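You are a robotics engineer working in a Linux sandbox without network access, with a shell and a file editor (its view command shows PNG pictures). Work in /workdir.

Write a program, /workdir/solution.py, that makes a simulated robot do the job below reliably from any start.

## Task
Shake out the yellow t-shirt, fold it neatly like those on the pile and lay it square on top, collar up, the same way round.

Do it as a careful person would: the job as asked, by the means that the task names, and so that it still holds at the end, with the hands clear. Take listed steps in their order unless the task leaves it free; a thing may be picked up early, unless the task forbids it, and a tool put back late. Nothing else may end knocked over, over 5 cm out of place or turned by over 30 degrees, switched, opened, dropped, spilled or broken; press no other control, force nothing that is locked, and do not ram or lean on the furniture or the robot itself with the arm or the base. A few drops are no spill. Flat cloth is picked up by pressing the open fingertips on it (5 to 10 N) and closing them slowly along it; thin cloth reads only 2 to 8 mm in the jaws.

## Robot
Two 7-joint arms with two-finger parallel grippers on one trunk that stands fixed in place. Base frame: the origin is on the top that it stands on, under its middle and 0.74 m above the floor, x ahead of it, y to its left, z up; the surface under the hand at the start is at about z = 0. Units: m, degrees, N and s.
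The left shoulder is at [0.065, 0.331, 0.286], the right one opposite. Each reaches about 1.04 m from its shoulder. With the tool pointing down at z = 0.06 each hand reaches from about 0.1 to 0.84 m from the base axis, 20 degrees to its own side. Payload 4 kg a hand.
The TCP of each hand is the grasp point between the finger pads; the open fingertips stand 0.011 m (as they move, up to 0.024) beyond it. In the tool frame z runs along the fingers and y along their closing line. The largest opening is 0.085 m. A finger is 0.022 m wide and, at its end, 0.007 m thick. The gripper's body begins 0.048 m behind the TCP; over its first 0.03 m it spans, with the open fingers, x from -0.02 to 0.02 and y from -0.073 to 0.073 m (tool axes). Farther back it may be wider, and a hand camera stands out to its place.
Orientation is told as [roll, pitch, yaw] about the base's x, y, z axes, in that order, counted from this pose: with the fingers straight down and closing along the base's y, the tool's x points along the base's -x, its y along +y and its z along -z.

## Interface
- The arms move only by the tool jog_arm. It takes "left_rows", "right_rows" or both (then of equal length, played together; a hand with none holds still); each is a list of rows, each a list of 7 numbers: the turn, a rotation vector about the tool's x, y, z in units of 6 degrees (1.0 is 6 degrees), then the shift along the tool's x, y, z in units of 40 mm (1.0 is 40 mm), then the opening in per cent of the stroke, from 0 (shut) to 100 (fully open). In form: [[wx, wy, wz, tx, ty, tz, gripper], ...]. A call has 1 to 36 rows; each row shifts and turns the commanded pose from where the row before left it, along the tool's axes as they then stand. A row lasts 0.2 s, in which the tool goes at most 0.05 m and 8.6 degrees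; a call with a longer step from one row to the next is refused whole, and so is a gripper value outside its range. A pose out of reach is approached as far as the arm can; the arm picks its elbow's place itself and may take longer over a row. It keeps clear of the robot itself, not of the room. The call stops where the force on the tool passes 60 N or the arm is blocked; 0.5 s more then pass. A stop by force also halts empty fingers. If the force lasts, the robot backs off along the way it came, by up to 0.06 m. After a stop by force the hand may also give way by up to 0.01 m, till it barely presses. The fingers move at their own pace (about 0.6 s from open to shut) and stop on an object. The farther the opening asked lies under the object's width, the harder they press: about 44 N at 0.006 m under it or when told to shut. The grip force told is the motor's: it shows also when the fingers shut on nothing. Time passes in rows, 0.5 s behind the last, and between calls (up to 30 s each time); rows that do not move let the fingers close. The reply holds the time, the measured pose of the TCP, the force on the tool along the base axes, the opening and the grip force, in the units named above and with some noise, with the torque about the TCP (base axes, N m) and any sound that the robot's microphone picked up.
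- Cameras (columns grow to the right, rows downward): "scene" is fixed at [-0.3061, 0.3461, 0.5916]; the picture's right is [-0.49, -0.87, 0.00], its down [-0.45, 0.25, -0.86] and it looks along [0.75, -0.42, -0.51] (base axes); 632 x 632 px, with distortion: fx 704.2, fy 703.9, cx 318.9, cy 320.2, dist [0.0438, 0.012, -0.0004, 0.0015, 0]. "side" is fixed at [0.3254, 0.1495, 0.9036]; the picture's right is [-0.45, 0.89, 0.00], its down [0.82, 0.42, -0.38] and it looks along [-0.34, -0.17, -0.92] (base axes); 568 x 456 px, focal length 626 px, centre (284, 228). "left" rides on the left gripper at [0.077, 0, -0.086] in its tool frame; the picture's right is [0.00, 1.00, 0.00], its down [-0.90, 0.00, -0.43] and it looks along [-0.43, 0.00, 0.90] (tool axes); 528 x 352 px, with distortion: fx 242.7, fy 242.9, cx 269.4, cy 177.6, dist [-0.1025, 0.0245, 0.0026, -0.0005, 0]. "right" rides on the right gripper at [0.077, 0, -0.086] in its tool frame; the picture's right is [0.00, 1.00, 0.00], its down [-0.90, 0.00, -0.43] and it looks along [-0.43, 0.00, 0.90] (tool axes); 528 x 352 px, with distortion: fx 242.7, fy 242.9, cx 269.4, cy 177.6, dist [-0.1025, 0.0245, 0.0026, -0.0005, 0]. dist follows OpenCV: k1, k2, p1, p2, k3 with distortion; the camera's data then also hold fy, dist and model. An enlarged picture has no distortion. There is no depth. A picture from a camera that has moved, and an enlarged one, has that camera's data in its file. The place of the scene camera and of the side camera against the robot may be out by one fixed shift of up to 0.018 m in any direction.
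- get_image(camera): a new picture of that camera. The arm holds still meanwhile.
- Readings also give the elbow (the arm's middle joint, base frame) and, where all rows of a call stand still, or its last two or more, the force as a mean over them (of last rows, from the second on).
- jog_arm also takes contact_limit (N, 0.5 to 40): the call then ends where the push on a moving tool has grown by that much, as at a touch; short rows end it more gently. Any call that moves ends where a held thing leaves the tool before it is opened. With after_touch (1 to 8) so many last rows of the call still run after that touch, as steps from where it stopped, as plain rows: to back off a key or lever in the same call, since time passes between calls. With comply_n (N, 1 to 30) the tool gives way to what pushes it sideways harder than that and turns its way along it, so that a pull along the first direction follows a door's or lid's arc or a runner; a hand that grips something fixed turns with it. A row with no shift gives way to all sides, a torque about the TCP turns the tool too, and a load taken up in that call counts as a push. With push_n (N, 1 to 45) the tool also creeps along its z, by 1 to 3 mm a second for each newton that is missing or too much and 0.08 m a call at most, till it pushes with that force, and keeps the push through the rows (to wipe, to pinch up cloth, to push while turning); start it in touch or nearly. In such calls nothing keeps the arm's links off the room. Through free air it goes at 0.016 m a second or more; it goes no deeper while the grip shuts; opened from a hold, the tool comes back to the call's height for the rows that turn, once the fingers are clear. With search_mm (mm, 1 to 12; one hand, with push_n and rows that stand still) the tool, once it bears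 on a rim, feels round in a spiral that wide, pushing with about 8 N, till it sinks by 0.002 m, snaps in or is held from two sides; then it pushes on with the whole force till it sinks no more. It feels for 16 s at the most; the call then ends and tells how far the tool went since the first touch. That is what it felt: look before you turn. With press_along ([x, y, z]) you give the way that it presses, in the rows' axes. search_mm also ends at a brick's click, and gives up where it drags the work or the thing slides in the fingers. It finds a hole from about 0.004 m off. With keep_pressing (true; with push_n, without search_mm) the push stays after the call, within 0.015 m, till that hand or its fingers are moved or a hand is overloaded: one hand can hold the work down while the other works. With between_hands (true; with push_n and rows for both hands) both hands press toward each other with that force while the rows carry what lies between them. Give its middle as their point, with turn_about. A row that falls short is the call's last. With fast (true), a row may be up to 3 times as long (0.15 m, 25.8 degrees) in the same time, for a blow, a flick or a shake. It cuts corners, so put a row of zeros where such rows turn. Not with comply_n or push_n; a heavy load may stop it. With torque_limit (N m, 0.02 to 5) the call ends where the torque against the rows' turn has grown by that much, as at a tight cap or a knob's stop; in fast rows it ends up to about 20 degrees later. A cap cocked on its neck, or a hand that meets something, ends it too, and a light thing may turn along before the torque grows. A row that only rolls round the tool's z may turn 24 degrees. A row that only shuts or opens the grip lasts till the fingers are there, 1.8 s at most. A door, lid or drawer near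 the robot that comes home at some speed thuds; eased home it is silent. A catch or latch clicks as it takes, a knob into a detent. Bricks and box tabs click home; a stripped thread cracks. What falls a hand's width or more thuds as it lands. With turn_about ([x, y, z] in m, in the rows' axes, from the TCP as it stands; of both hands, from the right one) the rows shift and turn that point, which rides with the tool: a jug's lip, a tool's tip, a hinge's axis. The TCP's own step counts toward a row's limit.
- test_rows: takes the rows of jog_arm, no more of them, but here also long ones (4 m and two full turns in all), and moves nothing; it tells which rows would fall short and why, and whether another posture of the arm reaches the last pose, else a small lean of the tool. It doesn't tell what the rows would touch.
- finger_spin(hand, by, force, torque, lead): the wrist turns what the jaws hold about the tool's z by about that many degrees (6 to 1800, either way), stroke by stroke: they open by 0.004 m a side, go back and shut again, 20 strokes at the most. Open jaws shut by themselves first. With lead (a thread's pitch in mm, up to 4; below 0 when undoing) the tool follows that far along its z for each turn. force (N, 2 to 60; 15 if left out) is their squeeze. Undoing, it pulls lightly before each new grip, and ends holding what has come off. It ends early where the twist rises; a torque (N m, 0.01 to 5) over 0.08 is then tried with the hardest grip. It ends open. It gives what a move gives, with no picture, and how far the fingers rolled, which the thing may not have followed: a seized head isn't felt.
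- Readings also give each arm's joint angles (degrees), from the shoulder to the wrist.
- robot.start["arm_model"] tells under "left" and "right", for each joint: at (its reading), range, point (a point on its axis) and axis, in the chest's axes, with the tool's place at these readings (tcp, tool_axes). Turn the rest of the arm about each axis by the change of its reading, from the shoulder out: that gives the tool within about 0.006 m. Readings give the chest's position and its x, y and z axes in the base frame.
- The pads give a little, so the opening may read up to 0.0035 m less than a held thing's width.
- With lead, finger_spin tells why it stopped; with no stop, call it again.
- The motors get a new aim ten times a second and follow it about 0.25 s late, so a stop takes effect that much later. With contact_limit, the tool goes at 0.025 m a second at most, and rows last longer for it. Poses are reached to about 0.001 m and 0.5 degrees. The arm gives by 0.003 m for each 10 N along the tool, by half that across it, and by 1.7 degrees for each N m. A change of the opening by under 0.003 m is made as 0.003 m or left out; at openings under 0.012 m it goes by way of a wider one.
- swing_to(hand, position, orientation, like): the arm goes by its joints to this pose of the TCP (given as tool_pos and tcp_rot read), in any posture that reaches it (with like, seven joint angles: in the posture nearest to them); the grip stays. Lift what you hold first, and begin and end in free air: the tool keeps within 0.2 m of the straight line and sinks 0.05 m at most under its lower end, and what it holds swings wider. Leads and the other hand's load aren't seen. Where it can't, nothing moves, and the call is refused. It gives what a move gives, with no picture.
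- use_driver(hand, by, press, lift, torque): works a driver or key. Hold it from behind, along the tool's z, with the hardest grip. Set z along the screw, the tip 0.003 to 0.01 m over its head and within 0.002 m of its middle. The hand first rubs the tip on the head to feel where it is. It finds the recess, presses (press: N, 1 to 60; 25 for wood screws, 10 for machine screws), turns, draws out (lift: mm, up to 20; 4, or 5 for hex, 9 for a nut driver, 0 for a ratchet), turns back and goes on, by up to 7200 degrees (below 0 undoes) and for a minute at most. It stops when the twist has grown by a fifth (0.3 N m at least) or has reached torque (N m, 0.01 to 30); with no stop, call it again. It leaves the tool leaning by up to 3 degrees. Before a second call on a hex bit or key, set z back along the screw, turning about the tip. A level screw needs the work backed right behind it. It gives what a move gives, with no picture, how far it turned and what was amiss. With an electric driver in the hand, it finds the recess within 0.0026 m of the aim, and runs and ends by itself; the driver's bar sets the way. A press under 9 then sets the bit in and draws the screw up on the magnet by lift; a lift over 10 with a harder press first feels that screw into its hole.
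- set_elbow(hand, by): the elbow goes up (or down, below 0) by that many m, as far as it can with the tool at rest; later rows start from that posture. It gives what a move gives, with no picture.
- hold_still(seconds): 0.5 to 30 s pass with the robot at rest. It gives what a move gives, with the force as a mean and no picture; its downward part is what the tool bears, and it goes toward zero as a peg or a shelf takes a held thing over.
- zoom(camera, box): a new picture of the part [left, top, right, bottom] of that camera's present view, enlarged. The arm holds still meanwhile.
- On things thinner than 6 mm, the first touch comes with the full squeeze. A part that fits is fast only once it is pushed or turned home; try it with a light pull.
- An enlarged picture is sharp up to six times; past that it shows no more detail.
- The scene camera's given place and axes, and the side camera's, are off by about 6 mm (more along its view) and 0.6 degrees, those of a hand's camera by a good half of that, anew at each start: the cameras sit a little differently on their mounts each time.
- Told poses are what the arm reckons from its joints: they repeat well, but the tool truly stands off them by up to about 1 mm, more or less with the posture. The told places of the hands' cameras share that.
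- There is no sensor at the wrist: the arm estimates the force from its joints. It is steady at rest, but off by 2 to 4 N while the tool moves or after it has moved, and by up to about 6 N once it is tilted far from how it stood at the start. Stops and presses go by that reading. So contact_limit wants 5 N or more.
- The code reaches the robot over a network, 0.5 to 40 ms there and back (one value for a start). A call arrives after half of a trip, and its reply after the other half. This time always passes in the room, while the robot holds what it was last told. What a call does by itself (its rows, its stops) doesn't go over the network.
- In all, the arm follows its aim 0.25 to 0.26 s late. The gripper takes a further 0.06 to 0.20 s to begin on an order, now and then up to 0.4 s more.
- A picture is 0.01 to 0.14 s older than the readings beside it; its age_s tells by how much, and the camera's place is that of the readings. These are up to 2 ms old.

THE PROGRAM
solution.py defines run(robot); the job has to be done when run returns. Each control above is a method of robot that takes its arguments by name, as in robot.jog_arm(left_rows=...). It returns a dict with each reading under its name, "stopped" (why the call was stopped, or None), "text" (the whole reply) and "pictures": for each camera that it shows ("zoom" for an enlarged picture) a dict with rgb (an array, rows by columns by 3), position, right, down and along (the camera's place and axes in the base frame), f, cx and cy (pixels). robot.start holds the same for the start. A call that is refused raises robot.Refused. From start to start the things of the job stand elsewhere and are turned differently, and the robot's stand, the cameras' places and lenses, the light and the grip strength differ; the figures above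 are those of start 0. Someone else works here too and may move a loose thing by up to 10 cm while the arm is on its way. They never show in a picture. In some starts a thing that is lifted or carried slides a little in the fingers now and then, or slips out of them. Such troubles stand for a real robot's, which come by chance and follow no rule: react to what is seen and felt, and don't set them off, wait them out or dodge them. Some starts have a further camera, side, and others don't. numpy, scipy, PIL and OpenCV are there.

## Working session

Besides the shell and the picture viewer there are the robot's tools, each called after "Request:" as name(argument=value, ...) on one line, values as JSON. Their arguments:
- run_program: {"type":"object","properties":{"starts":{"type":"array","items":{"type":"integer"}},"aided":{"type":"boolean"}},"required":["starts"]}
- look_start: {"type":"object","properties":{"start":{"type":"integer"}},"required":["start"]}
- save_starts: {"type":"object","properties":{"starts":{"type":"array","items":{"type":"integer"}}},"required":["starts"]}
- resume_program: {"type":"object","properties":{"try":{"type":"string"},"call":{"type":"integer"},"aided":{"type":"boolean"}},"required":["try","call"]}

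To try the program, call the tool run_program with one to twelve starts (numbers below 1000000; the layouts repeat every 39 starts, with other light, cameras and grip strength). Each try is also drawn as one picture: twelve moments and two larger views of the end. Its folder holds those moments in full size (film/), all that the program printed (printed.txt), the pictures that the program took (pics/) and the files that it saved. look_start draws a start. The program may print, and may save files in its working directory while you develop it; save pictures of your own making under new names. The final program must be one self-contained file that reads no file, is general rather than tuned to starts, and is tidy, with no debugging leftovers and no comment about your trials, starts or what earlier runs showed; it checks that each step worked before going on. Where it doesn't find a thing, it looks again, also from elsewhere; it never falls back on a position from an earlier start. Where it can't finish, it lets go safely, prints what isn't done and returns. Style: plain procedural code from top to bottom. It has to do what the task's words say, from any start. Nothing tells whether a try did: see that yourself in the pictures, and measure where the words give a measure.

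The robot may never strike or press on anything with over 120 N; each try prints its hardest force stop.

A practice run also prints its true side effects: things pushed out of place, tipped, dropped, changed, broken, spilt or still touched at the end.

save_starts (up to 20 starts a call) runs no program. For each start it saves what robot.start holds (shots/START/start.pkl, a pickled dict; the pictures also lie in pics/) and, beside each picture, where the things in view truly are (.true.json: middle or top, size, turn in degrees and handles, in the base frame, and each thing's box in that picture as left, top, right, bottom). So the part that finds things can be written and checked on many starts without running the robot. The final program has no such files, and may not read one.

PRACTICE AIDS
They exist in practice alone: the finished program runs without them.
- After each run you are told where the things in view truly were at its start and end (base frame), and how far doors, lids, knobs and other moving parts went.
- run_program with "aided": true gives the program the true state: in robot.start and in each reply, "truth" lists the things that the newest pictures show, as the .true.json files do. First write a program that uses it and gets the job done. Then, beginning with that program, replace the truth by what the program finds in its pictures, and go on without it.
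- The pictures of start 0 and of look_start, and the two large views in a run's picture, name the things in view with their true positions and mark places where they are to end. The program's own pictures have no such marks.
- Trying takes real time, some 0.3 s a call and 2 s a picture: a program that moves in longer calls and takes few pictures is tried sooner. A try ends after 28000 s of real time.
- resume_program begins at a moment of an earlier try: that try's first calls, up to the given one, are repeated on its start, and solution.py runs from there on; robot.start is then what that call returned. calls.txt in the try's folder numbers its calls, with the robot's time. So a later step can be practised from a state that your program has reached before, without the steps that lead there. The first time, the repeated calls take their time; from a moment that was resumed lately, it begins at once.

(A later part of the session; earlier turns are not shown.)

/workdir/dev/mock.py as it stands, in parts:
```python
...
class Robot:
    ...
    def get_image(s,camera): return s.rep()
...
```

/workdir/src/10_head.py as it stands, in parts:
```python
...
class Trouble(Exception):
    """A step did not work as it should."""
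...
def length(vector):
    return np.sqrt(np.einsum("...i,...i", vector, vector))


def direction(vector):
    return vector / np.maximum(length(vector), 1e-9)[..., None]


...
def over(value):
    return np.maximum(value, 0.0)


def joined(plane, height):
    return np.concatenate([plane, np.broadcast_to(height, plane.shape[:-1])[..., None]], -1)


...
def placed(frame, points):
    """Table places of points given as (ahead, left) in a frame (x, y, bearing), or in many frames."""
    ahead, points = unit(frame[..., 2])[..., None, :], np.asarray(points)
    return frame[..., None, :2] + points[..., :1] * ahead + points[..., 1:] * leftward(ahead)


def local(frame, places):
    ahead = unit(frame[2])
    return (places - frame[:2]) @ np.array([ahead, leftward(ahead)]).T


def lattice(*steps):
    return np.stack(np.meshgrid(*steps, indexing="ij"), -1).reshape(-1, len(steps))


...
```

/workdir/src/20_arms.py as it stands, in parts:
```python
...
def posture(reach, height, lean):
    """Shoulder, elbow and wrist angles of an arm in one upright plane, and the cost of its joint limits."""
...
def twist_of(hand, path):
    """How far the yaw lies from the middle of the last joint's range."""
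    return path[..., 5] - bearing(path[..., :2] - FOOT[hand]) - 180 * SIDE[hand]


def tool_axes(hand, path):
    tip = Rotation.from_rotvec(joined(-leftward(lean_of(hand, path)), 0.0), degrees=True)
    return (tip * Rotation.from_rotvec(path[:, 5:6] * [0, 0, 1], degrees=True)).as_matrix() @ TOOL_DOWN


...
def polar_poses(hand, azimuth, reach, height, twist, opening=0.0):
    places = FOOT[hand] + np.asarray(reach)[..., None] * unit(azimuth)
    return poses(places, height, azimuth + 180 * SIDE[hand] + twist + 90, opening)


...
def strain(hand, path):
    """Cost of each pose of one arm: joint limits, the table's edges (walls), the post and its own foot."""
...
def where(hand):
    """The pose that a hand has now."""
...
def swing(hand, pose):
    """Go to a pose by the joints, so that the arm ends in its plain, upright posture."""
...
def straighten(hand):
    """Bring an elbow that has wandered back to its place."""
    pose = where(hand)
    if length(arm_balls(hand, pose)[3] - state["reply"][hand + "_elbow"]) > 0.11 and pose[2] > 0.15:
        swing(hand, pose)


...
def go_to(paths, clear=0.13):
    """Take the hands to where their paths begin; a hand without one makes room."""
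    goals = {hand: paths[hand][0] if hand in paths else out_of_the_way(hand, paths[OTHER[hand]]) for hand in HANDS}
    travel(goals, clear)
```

```bash
cd /workdir && cat > src/30_see.py <<'EOF'
# ---------------------------------------------------------------- pictures and top views

def project(picture, points):
    """Column, row and depth of base frame points in a picture."""
    offset = points - np.asarray(picture["position"])
    depth = offset @ np.asarray(picture["along"])
    x = offset @ np.asarray(picture["right"]) / np.maximum(depth, 1e-3)
    y = offset @ np.asarray(picture["down"]) / np.maximum(depth, 1e-3)
    k1, k2, p1, p2, k3 = picture.get("dist", np.zeros(5))
    r2 = np.minimum(x * x + y * y, 3.0)
    gain = 1 + r2 * (k1 + r2 * (k2 + r2 * k3))
    column = picture["cx"] + picture["f"] * (x * gain + 2 * p1 * x * y + p2 * (r2 + 2 * x * x))
    row = picture["cy"] + picture.get("fy", picture["f"]) * (y * gain + p1 * (r2 + 2 * y * y) + 2 * p2 * x * y)
    return np.where(depth > 0.02, column, -1e4), np.where(depth > 0.02, row, -1e4), depth


def arm_points(hand):
    """Foot, shoulder, elbow, wrist, flange and TCP of an arm as it stands."""
    model = state["model"][hand]
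    turn, shift, points = np.eye(3), np.array(state["reply"]["chest position"]), []
    for point, axis, at, angle in zip(model["point"], model["axis"], model["at"], state["reply"][hand + "_joint angles"]):
        points.append(turn @ point + shift)
        joint = Rotation.from_rotvec(direction(np.array(axis)) * (angle - at), degrees=True).as_matrix()
        shift, turn = shift + turn @ (point - joint @ point), turn @ joint
    return np.array([points[0] * [1, 1, 0], points[1], points[3], points[5], points[6], turn @ model["tcp"] + shift])


def with_open_view(picture, hand):
    """A hand camera's picture with, for each pixel, how far it lies from what the robot itself hides."""
    clear = np.ones(picture["rgb"].shape[:2], np.uint8)
    fingers = np.array([[2, 2], [2, 0.2], [0.62, 0.2], [0.5, 0.11], [0.27, 0.11], [0.3, 0.52]])
    fingers = np.vstack([fingers, fingers[::-1] * [-1, 1]])
    cv2.fillPoly(clear, [np.int32(fingers * picture["f"] + [picture["cx"], picture["cy"]])], 0)
    links = list(POST)
    for arm in HANDS:
        points = arm_points(arm)
        links += list(zip(points, points[1:], (0.055, 0.06) if arm == hand else (0.055, 0.06, 0.055, 0.085, 0.095)))
    for start, end, radius in links:
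        for column, row, depth in zip(*project(picture, np.linspace(start, end, 24))):
            slant = np.hypot(column - picture["cx"], row - picture["cy"]) / picture["f"]
            if depth > 0.06 and slant < 1.6:
                cv2.circle(clear, (int(column), int(row)), int(picture["f"] * radius / depth * np.hypot(1, slant)), 0, -1)
    return dict(picture, open=cv2.distanceTransform(np.pad(clear, 1), cv2.DIST_L2, 3)[1:-1, 1:-1])


def snap(hand):
    return with_open_view(state["robot"].get_image(camera=hand)["pictures"][hand], hand)


def grid(frame, half, cell):
    """Table places of a square top view whose columns run ahead and whose rows run to the left in a frame."""
    steps = (np.arange(round(2 * half / cell)) + 0.5) * cell - half
    return placed(np.asarray(frame, float), lattice(steps, steps)[:, ::-1]).reshape(len(steps), len(steps), 2)


def sight(picture, places, height):
    """Column and row of the places in a picture, and how well it shows them: 1 from straight above, 0 not at all."""
    points = joined(places, height)
    column, row, _ = (part.astype(np.float32) for part in project(picture, points))
    steep = (picture["position"][2] - height) / length(points - picture["position"])
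    return column, row, np.minimum(cv2.remap(picture["open"], column, row, cv2.INTER_NEAREST) / 8, 1) * steep ** 2


def top_view(pictures, places, height):
    """Colours of the places at this height, each from the picture that shows it best, and how well that is."""
    colours, best = np.zeros(places.shape[:2] + (3,), np.uint8), np.zeros(places.shape[:2])
    for picture in pictures:
        column, row, worth = sight(picture, places, height)
        colours[worth > best] = cv2.remap(picture["rgb"], column, row, cv2.INTER_LINEAR)[worth > best]
        best = np.maximum(best, worth)
    return colours, best


def viewpoint(places, had, height):
    """The hand and the pose that add most to how well the places have been seen."""
    plans = []
    for hand in HANDS:
        views = lattice(np.arange(-165, 166, 7.5), np.arange(0.2, 0.7, 0.06), [height], np.arange(-140, 141, 35))
        views = polar_poses(hand, *views.T, 100.0)
        axes = tool_axes(hand, views)
        rays = joined(places, 0.0) - (views[:, :3] + axes @ [0.077, 0, -0.097])[:, None]
        right, down, along = np.einsum("npi,nij,kj->knp", rays, axes, [[0, 1, 0], [-0.9, 0, -0.43], [-0.43, 0, 0.9]])
        shown = (np.abs(right) < 0.95 * along) & (down > -0.66 * along) & (down < 0.06 * along)
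        gain = over(shown * direction(rays)[..., 2] ** 2 - had).mean(-1)
        away = length(views[:, :3] - where(hand)[:3]) + np.abs(views[:, 5] - where(hand)[5]) / 300
        worth = gain * (1 - 0.1 * away) - 5 * strain(hand, views)
        plans.append((worth.max(), hand, views[worth.argmax()]))
    return max(plans, key=lambda plan: plan[0])[1:]


def cover(places, pictures=(), enough=0.6, height=0.46):
    """Add pictures from above until they show all these places well."""
    pictures, places = list(pictures), places[::len(places) // 150 + 1]
    hoped = np.zeros(len(places))
    for _ in range(4):
        had = top_view(pictures, places[None], 0.0)[1][0]
        if np.mean(np.maximum(had, hoped) < enough) < 0.01:
            break
        hand, view = viewpoint(places, np.where(np.maximum(had, hoped) < enough, had, 0.3 + 0.7 * had), height)
        if pictures and length(view[:6] - where(hand)[:6]) < 2:
            break
        go_to({hand: view[None]})
        straighten(hand)
        pictures.append(snap(hand))
    return pictures


def tints(colours):
    """Shares of red, green and blue in each cell's light."""
    smooth = cv2.GaussianBlur(colours.astype(np.float32), (3, 3), 0) + 1.0
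    return np.moveaxis(smooth / smooth.sum(-1, keepdims=True), -1, 0)


def is_yellow(colours):
    red, green, blue = tints(colours)
    return (blue < 0.17) & (green > 0.55 * red) & (green < 1.15 * red) & (colours.max(-1) > 20)


def is_red(colours):
    red, green, blue = tints(colours)
    return (red > 0.43) & (green < 0.68 * red) & (blue > 0.55 * green) & (colours.max(-1) > 15)


def morph(mask, operation, size):
    return cv2.morphologyEx(mask.astype(np.uint8), operation, cv2.getStructuringElement(cv2.MORPH_ELLIPSE, (size, size))) > 0


def outline_of(mask):
    """Columns and rows round the largest patch of a mask, anticlockwise as seen from above."""
    outlines = cv2.findContours(mask.astype(np.uint8), cv2.RETR_EXTERNAL, cv2.CHAIN_APPROX_NONE)[0]
    return max(outlines, key=cv2.contourArea)[::-1, 0] if outlines else np.zeros((1, 2), np.int32)


def filled(outline, shape):
    return cv2.fillPoly(np.zeros(shape, np.uint8), [np.int32(outline)], 1) > 0


def depth_inside(mask, cell):
    """Distance to a mask's outline: above zero inside it, below zero outside."""
    mask = mask.astype(np.uint8)
    return (cv2.distanceTransform(mask, cv2.DIST_L2, 5) - cv2.distanceTransform(1 - mask, cv2.DIST_L2, 5)) * cell


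def box_round(places, near):
    """Frame and size of the least rectangle round places, with its bearing as near as can be to the one given."""
    turn = near + (cv2.minAreaRect(np.float32(places))[2] - near + 45) % 90 - 45
    inside = local(np.array([0, 0, turn]), places)
    return np.r_[placed(np.array([0, 0, turn]), [(inside.min(0) + inside.max(0)) / 2])[0], turn], np.ptp(inside, axis=0)


EOF
cat > src/40_room.py <<'EOF'
# ---------------------------------------------------------------- the table and the pile

ROOM_HALF, ROOM_CELL = 1.3, 0.01
ROOM = grid([0, 0, 0], ROOM_HALF, ROOM_CELL)


def read_map(name, places):
    cells = np.clip(((places + ROOM_HALF) / ROOM_CELL).astype(int), 0, len(ROOM) - 1)
    return state[name][cells[..., 1], cells[..., 0]]


def survey():
    """Pictures all round, from just ahead of the trunk."""
    pictures = [with_open_view(state["reply"]["pictures"][hand], hand) for hand in HANDS]
    for hand in HANDS:
        way = np.sign(twist_of(hand, where(hand)) + 0.01)
        for twist in (120 * way, 0, -120 * way):
            swing(hand, polar_poses(hand, -40 * SIDE[hand], 0.277, 0.44, twist, 100.0))
            pictures.append(snap(hand))
    return pictures


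def map_table(pictures):
    """Note how far each place lies from the table's edges and from the walls along them."""
    blue_votes, pale_votes, looks = np.zeros((3,) + ROOM.shape[:2])
    for picture in pictures:
        colours, worth = top_view([picture], ROOM, 0.0)
        red, green, blue = tints(colours)
        seen = (worth > 0) & (colours.max(-1) > 15)
        blue_votes += seen & (blue > red) & (blue > green - 0.02)
        pale_votes += seen & (red > green) & (green > blue) & (red < 0.43)
        looks += seen
    outline = outline_of(morph(blue_votes > 0.4 * looks, cv2.MORPH_OPEN, 5))
    table = filled(cv2.convexHull(outline), looks.shape)
    if table.sum() * ROOM_CELL ** 2 < 0.4:
        raise Trouble("the table was not found")
    state["edge"] = depth_inside(table, ROOM_CELL)
    state["wall"] = state["edge"]
    state["pale"] = pale_votes > 0.5 * looks


def pile_top(picture, places, height):
    colours, worth = top_view([picture], places, height)
    return is_red(colours) & (worth > 0) & (read_map("edge", places) > 0.01), worth > 0


def spot_pile(pictures):
    """Rough middle of the pile, or None."""
    top = np.any([pile_top(picture, ROOM, 0.05)[0] for picture in pictures], 0)
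    top = filled(outline_of(morph(top, cv2.MORPH_OPEN, 5)), top.shape)
    return ROOM[top].mean(0) if top.sum() * ROOM_CELL ** 2 > 0.012 else None


EOF
cat > dev/load.py <<'EOF'
import glob,pickle,time,json,sys
sys.path.insert(0,'/workdir/dev'); import kin
for _f in sorted(glob.glob('/workdir/src/*.py')): exec(compile(open(_f).read(),_f,'exec'))
np.set_printoptions(precision=3,suppress=True,linewidth=200)
def survey_pics(s):
    d=pickle.load(open(f'/workdir/shots/{s}/start.pkl','rb')); state.update(model=d['arm_model'],reply=dict(d),opening={'left':100,'right':100})
    pics=[with_open_view(d['pictures'][h],h) for h in HANDS]
    shots=pickle.load(open(f'/workdir/runs/007_start{s}/shots.pkl','rb'))
    for i,(h,r) in enumerate(shots):
        sg=1 if d[h+'_joint angles'][6]>0 else -1; j7=(120*sg,0,-120*sg)[i%3]
        q2,q4,q6,_=posture(0.277,0.426,0.)
        state['reply'][h+'_joint angles']=[40.6,q2,0,q4,0,q6,j7]
        pics.append(with_open_view(r['pictures'][h],h))
    return pics
def upright(im): return np.ascontiguousarray(im.transpose(1,0,2)[::-1,::-1])
EOF
cat > dev/t1.py <<'EOF'
exec(open('/workdir/dev/load.py').read())
ims=[]
for s in [0,3,9,12,16,18,23,27,28,30,5,11]:
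    t=time.time(); pics=survey_pics(s)
    map_table(pics); p=spot_pile(pics)
    print(s,p.round(3) if p is not None else None,(state['edge']>0).sum()*1e-4,round(time.time()-t,2))
    pts=grid([0,0,0],1.3,0.005); im,seen=top_view(pics,pts,0); im=np.clip(im*1.5,0,255).astype(np.uint8)
    e=read_map('edge',pts); im[(e>0)&(e<0.011)]=(255,0,255)
    im[read_map('pale',pts)&(np.indices(e.shape).sum(0)%8==0)]=(255,0,0)
    if p is not None: cv2.circle(im,tuple(((p+1.3)/0.005).astype(int)),4,(0,255,0),-1)
    im=np.ascontiguousarray(upright(im)[0:420,60:460]); cv2.putText(im,str(s),(5,25),0,0.8,(255,255,255),2); ims.append(im)
cv2.imwrite('v/a.png',np.vstack([np.hstack(ims[i:i+4]) for i in (0,4,8)])[:,:,::-1])
EOF
python3 dev/t1.py
```

```text
0 [ 0.473 -0.269] 1.0402 0.22
3 [-0.119 -0.192] 0.9624 0.21
9 None 0.9026000000000001 0.18
12 [ 0.436 -0.158] 1.0484 0.2
16 [ 0.618 -0.341] 1.0268000000000002 0.19
18 [0.73  0.045] 1.0286 0.18
23 None 0.8520000000000001 0.16
27 [-0.234 -0.05 ] 1.022 0.19
28 [ 0.616 -0.34 ] 1.0555 0.16
30 [0.794 0.057] 0.9403 0.17
5 [ 0.617 -0.406] 1.0102 0.16
11 [ 0.347 -0.329] 1.0735000000000001 0.21
```

View /workdir/v/a.png

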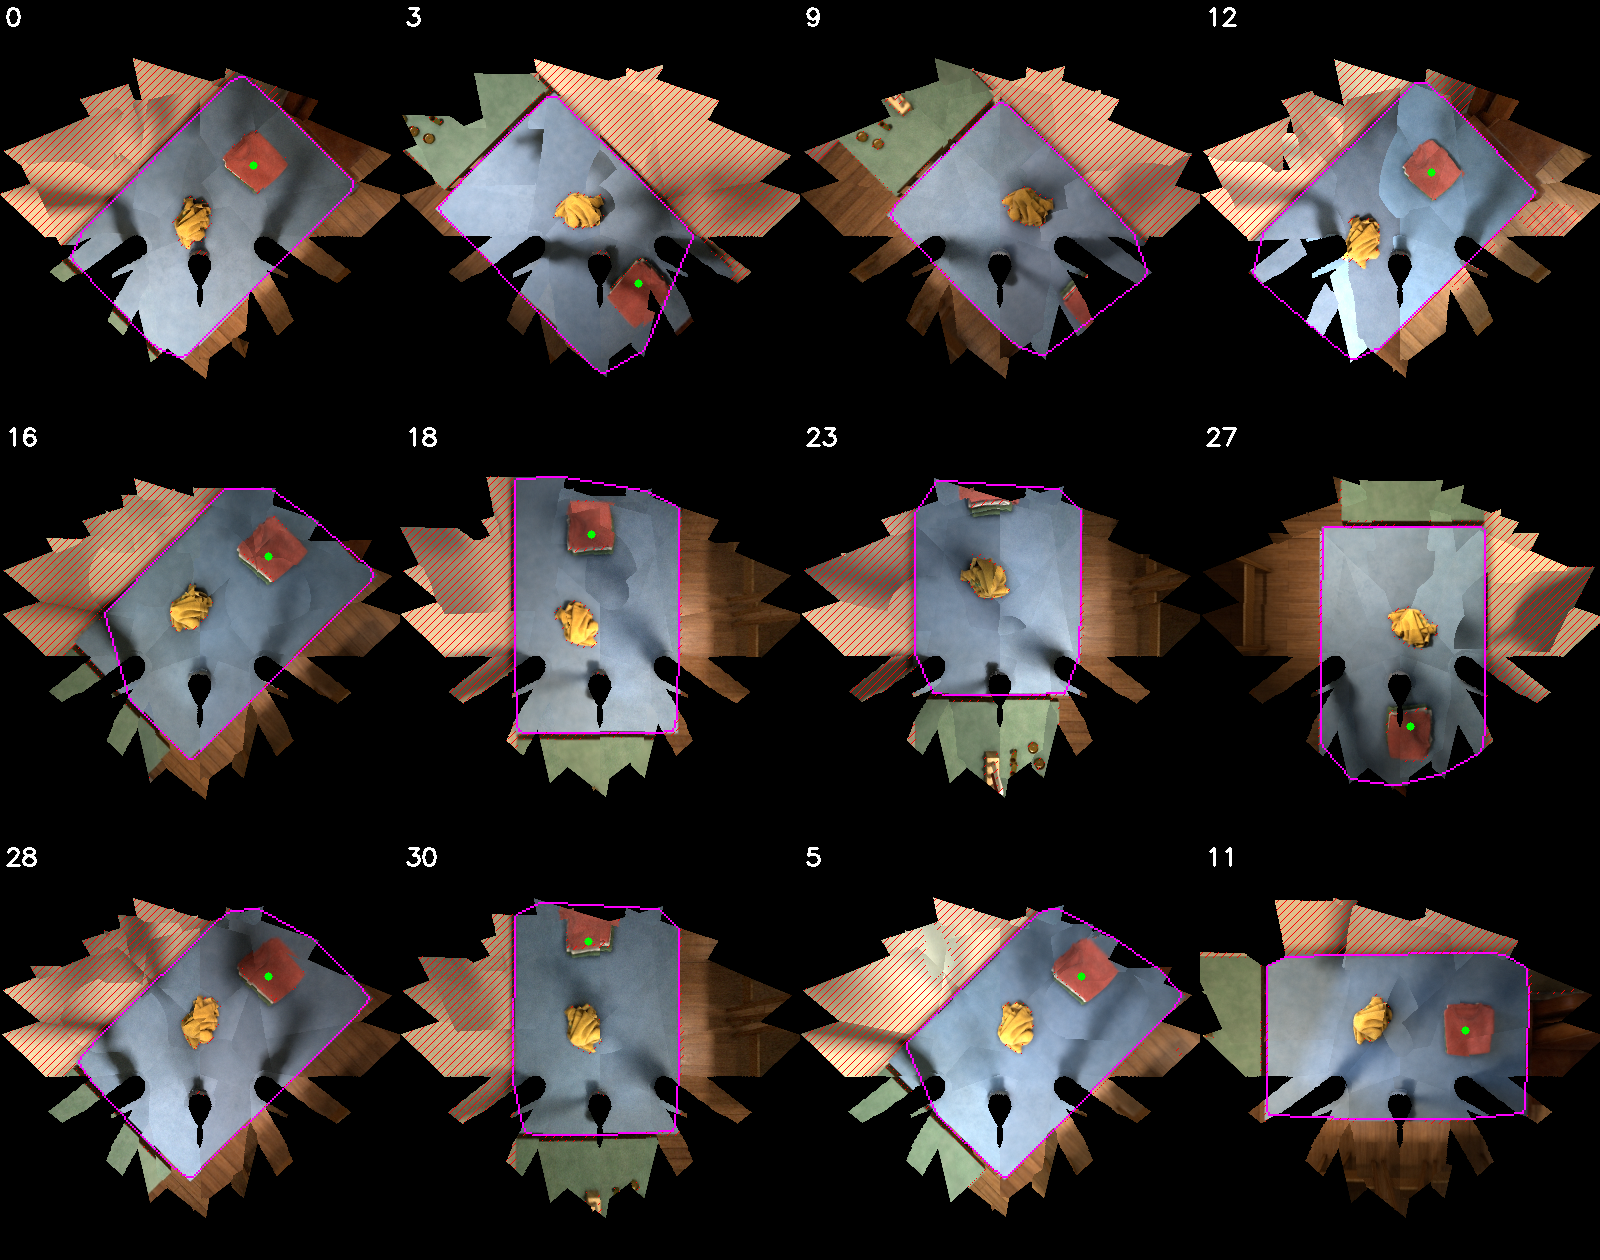

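```bash
cd /workdir && cat > dev/t2.py <<'EOF'
exec(open('/workdir/dev/load.py').read())
ims=[]
for s,c in [(0,(0.472,-0.264,45)),(12,(0.436,-0.158,45)),(11,(0.347,-0.32,0)),(5,(0.613,-0.405,45))]:
    pics=survey_pics(s)
    pts=grid(c,0.16,0.0008); 
    best=max(pics,key=lambda p:top_view([p],pts[::10,::10],0.062)[1].mean())
    im,seen=top_view([best],pts,0.062)
    g=im[...,0].astype(np.float32)+1; hp=cv2.GaussianBlur(g,(0,0),2)/cv2.GaussianBlur(g,(0,0),20)
    ims.append(np.vstack([upright(np.clip(im*1.6,0,255).astype(np.uint8)),upright(np.repeat(np.clip(128+(hp-1)*900,0,255).astype(np.uint8)[...,None],3,2))]))
cv2.imwrite('v/a.png',np.hstack(ims)[:,:,::-1])
EOF
python3 dev/t2.py
```

```text
(no output)
```

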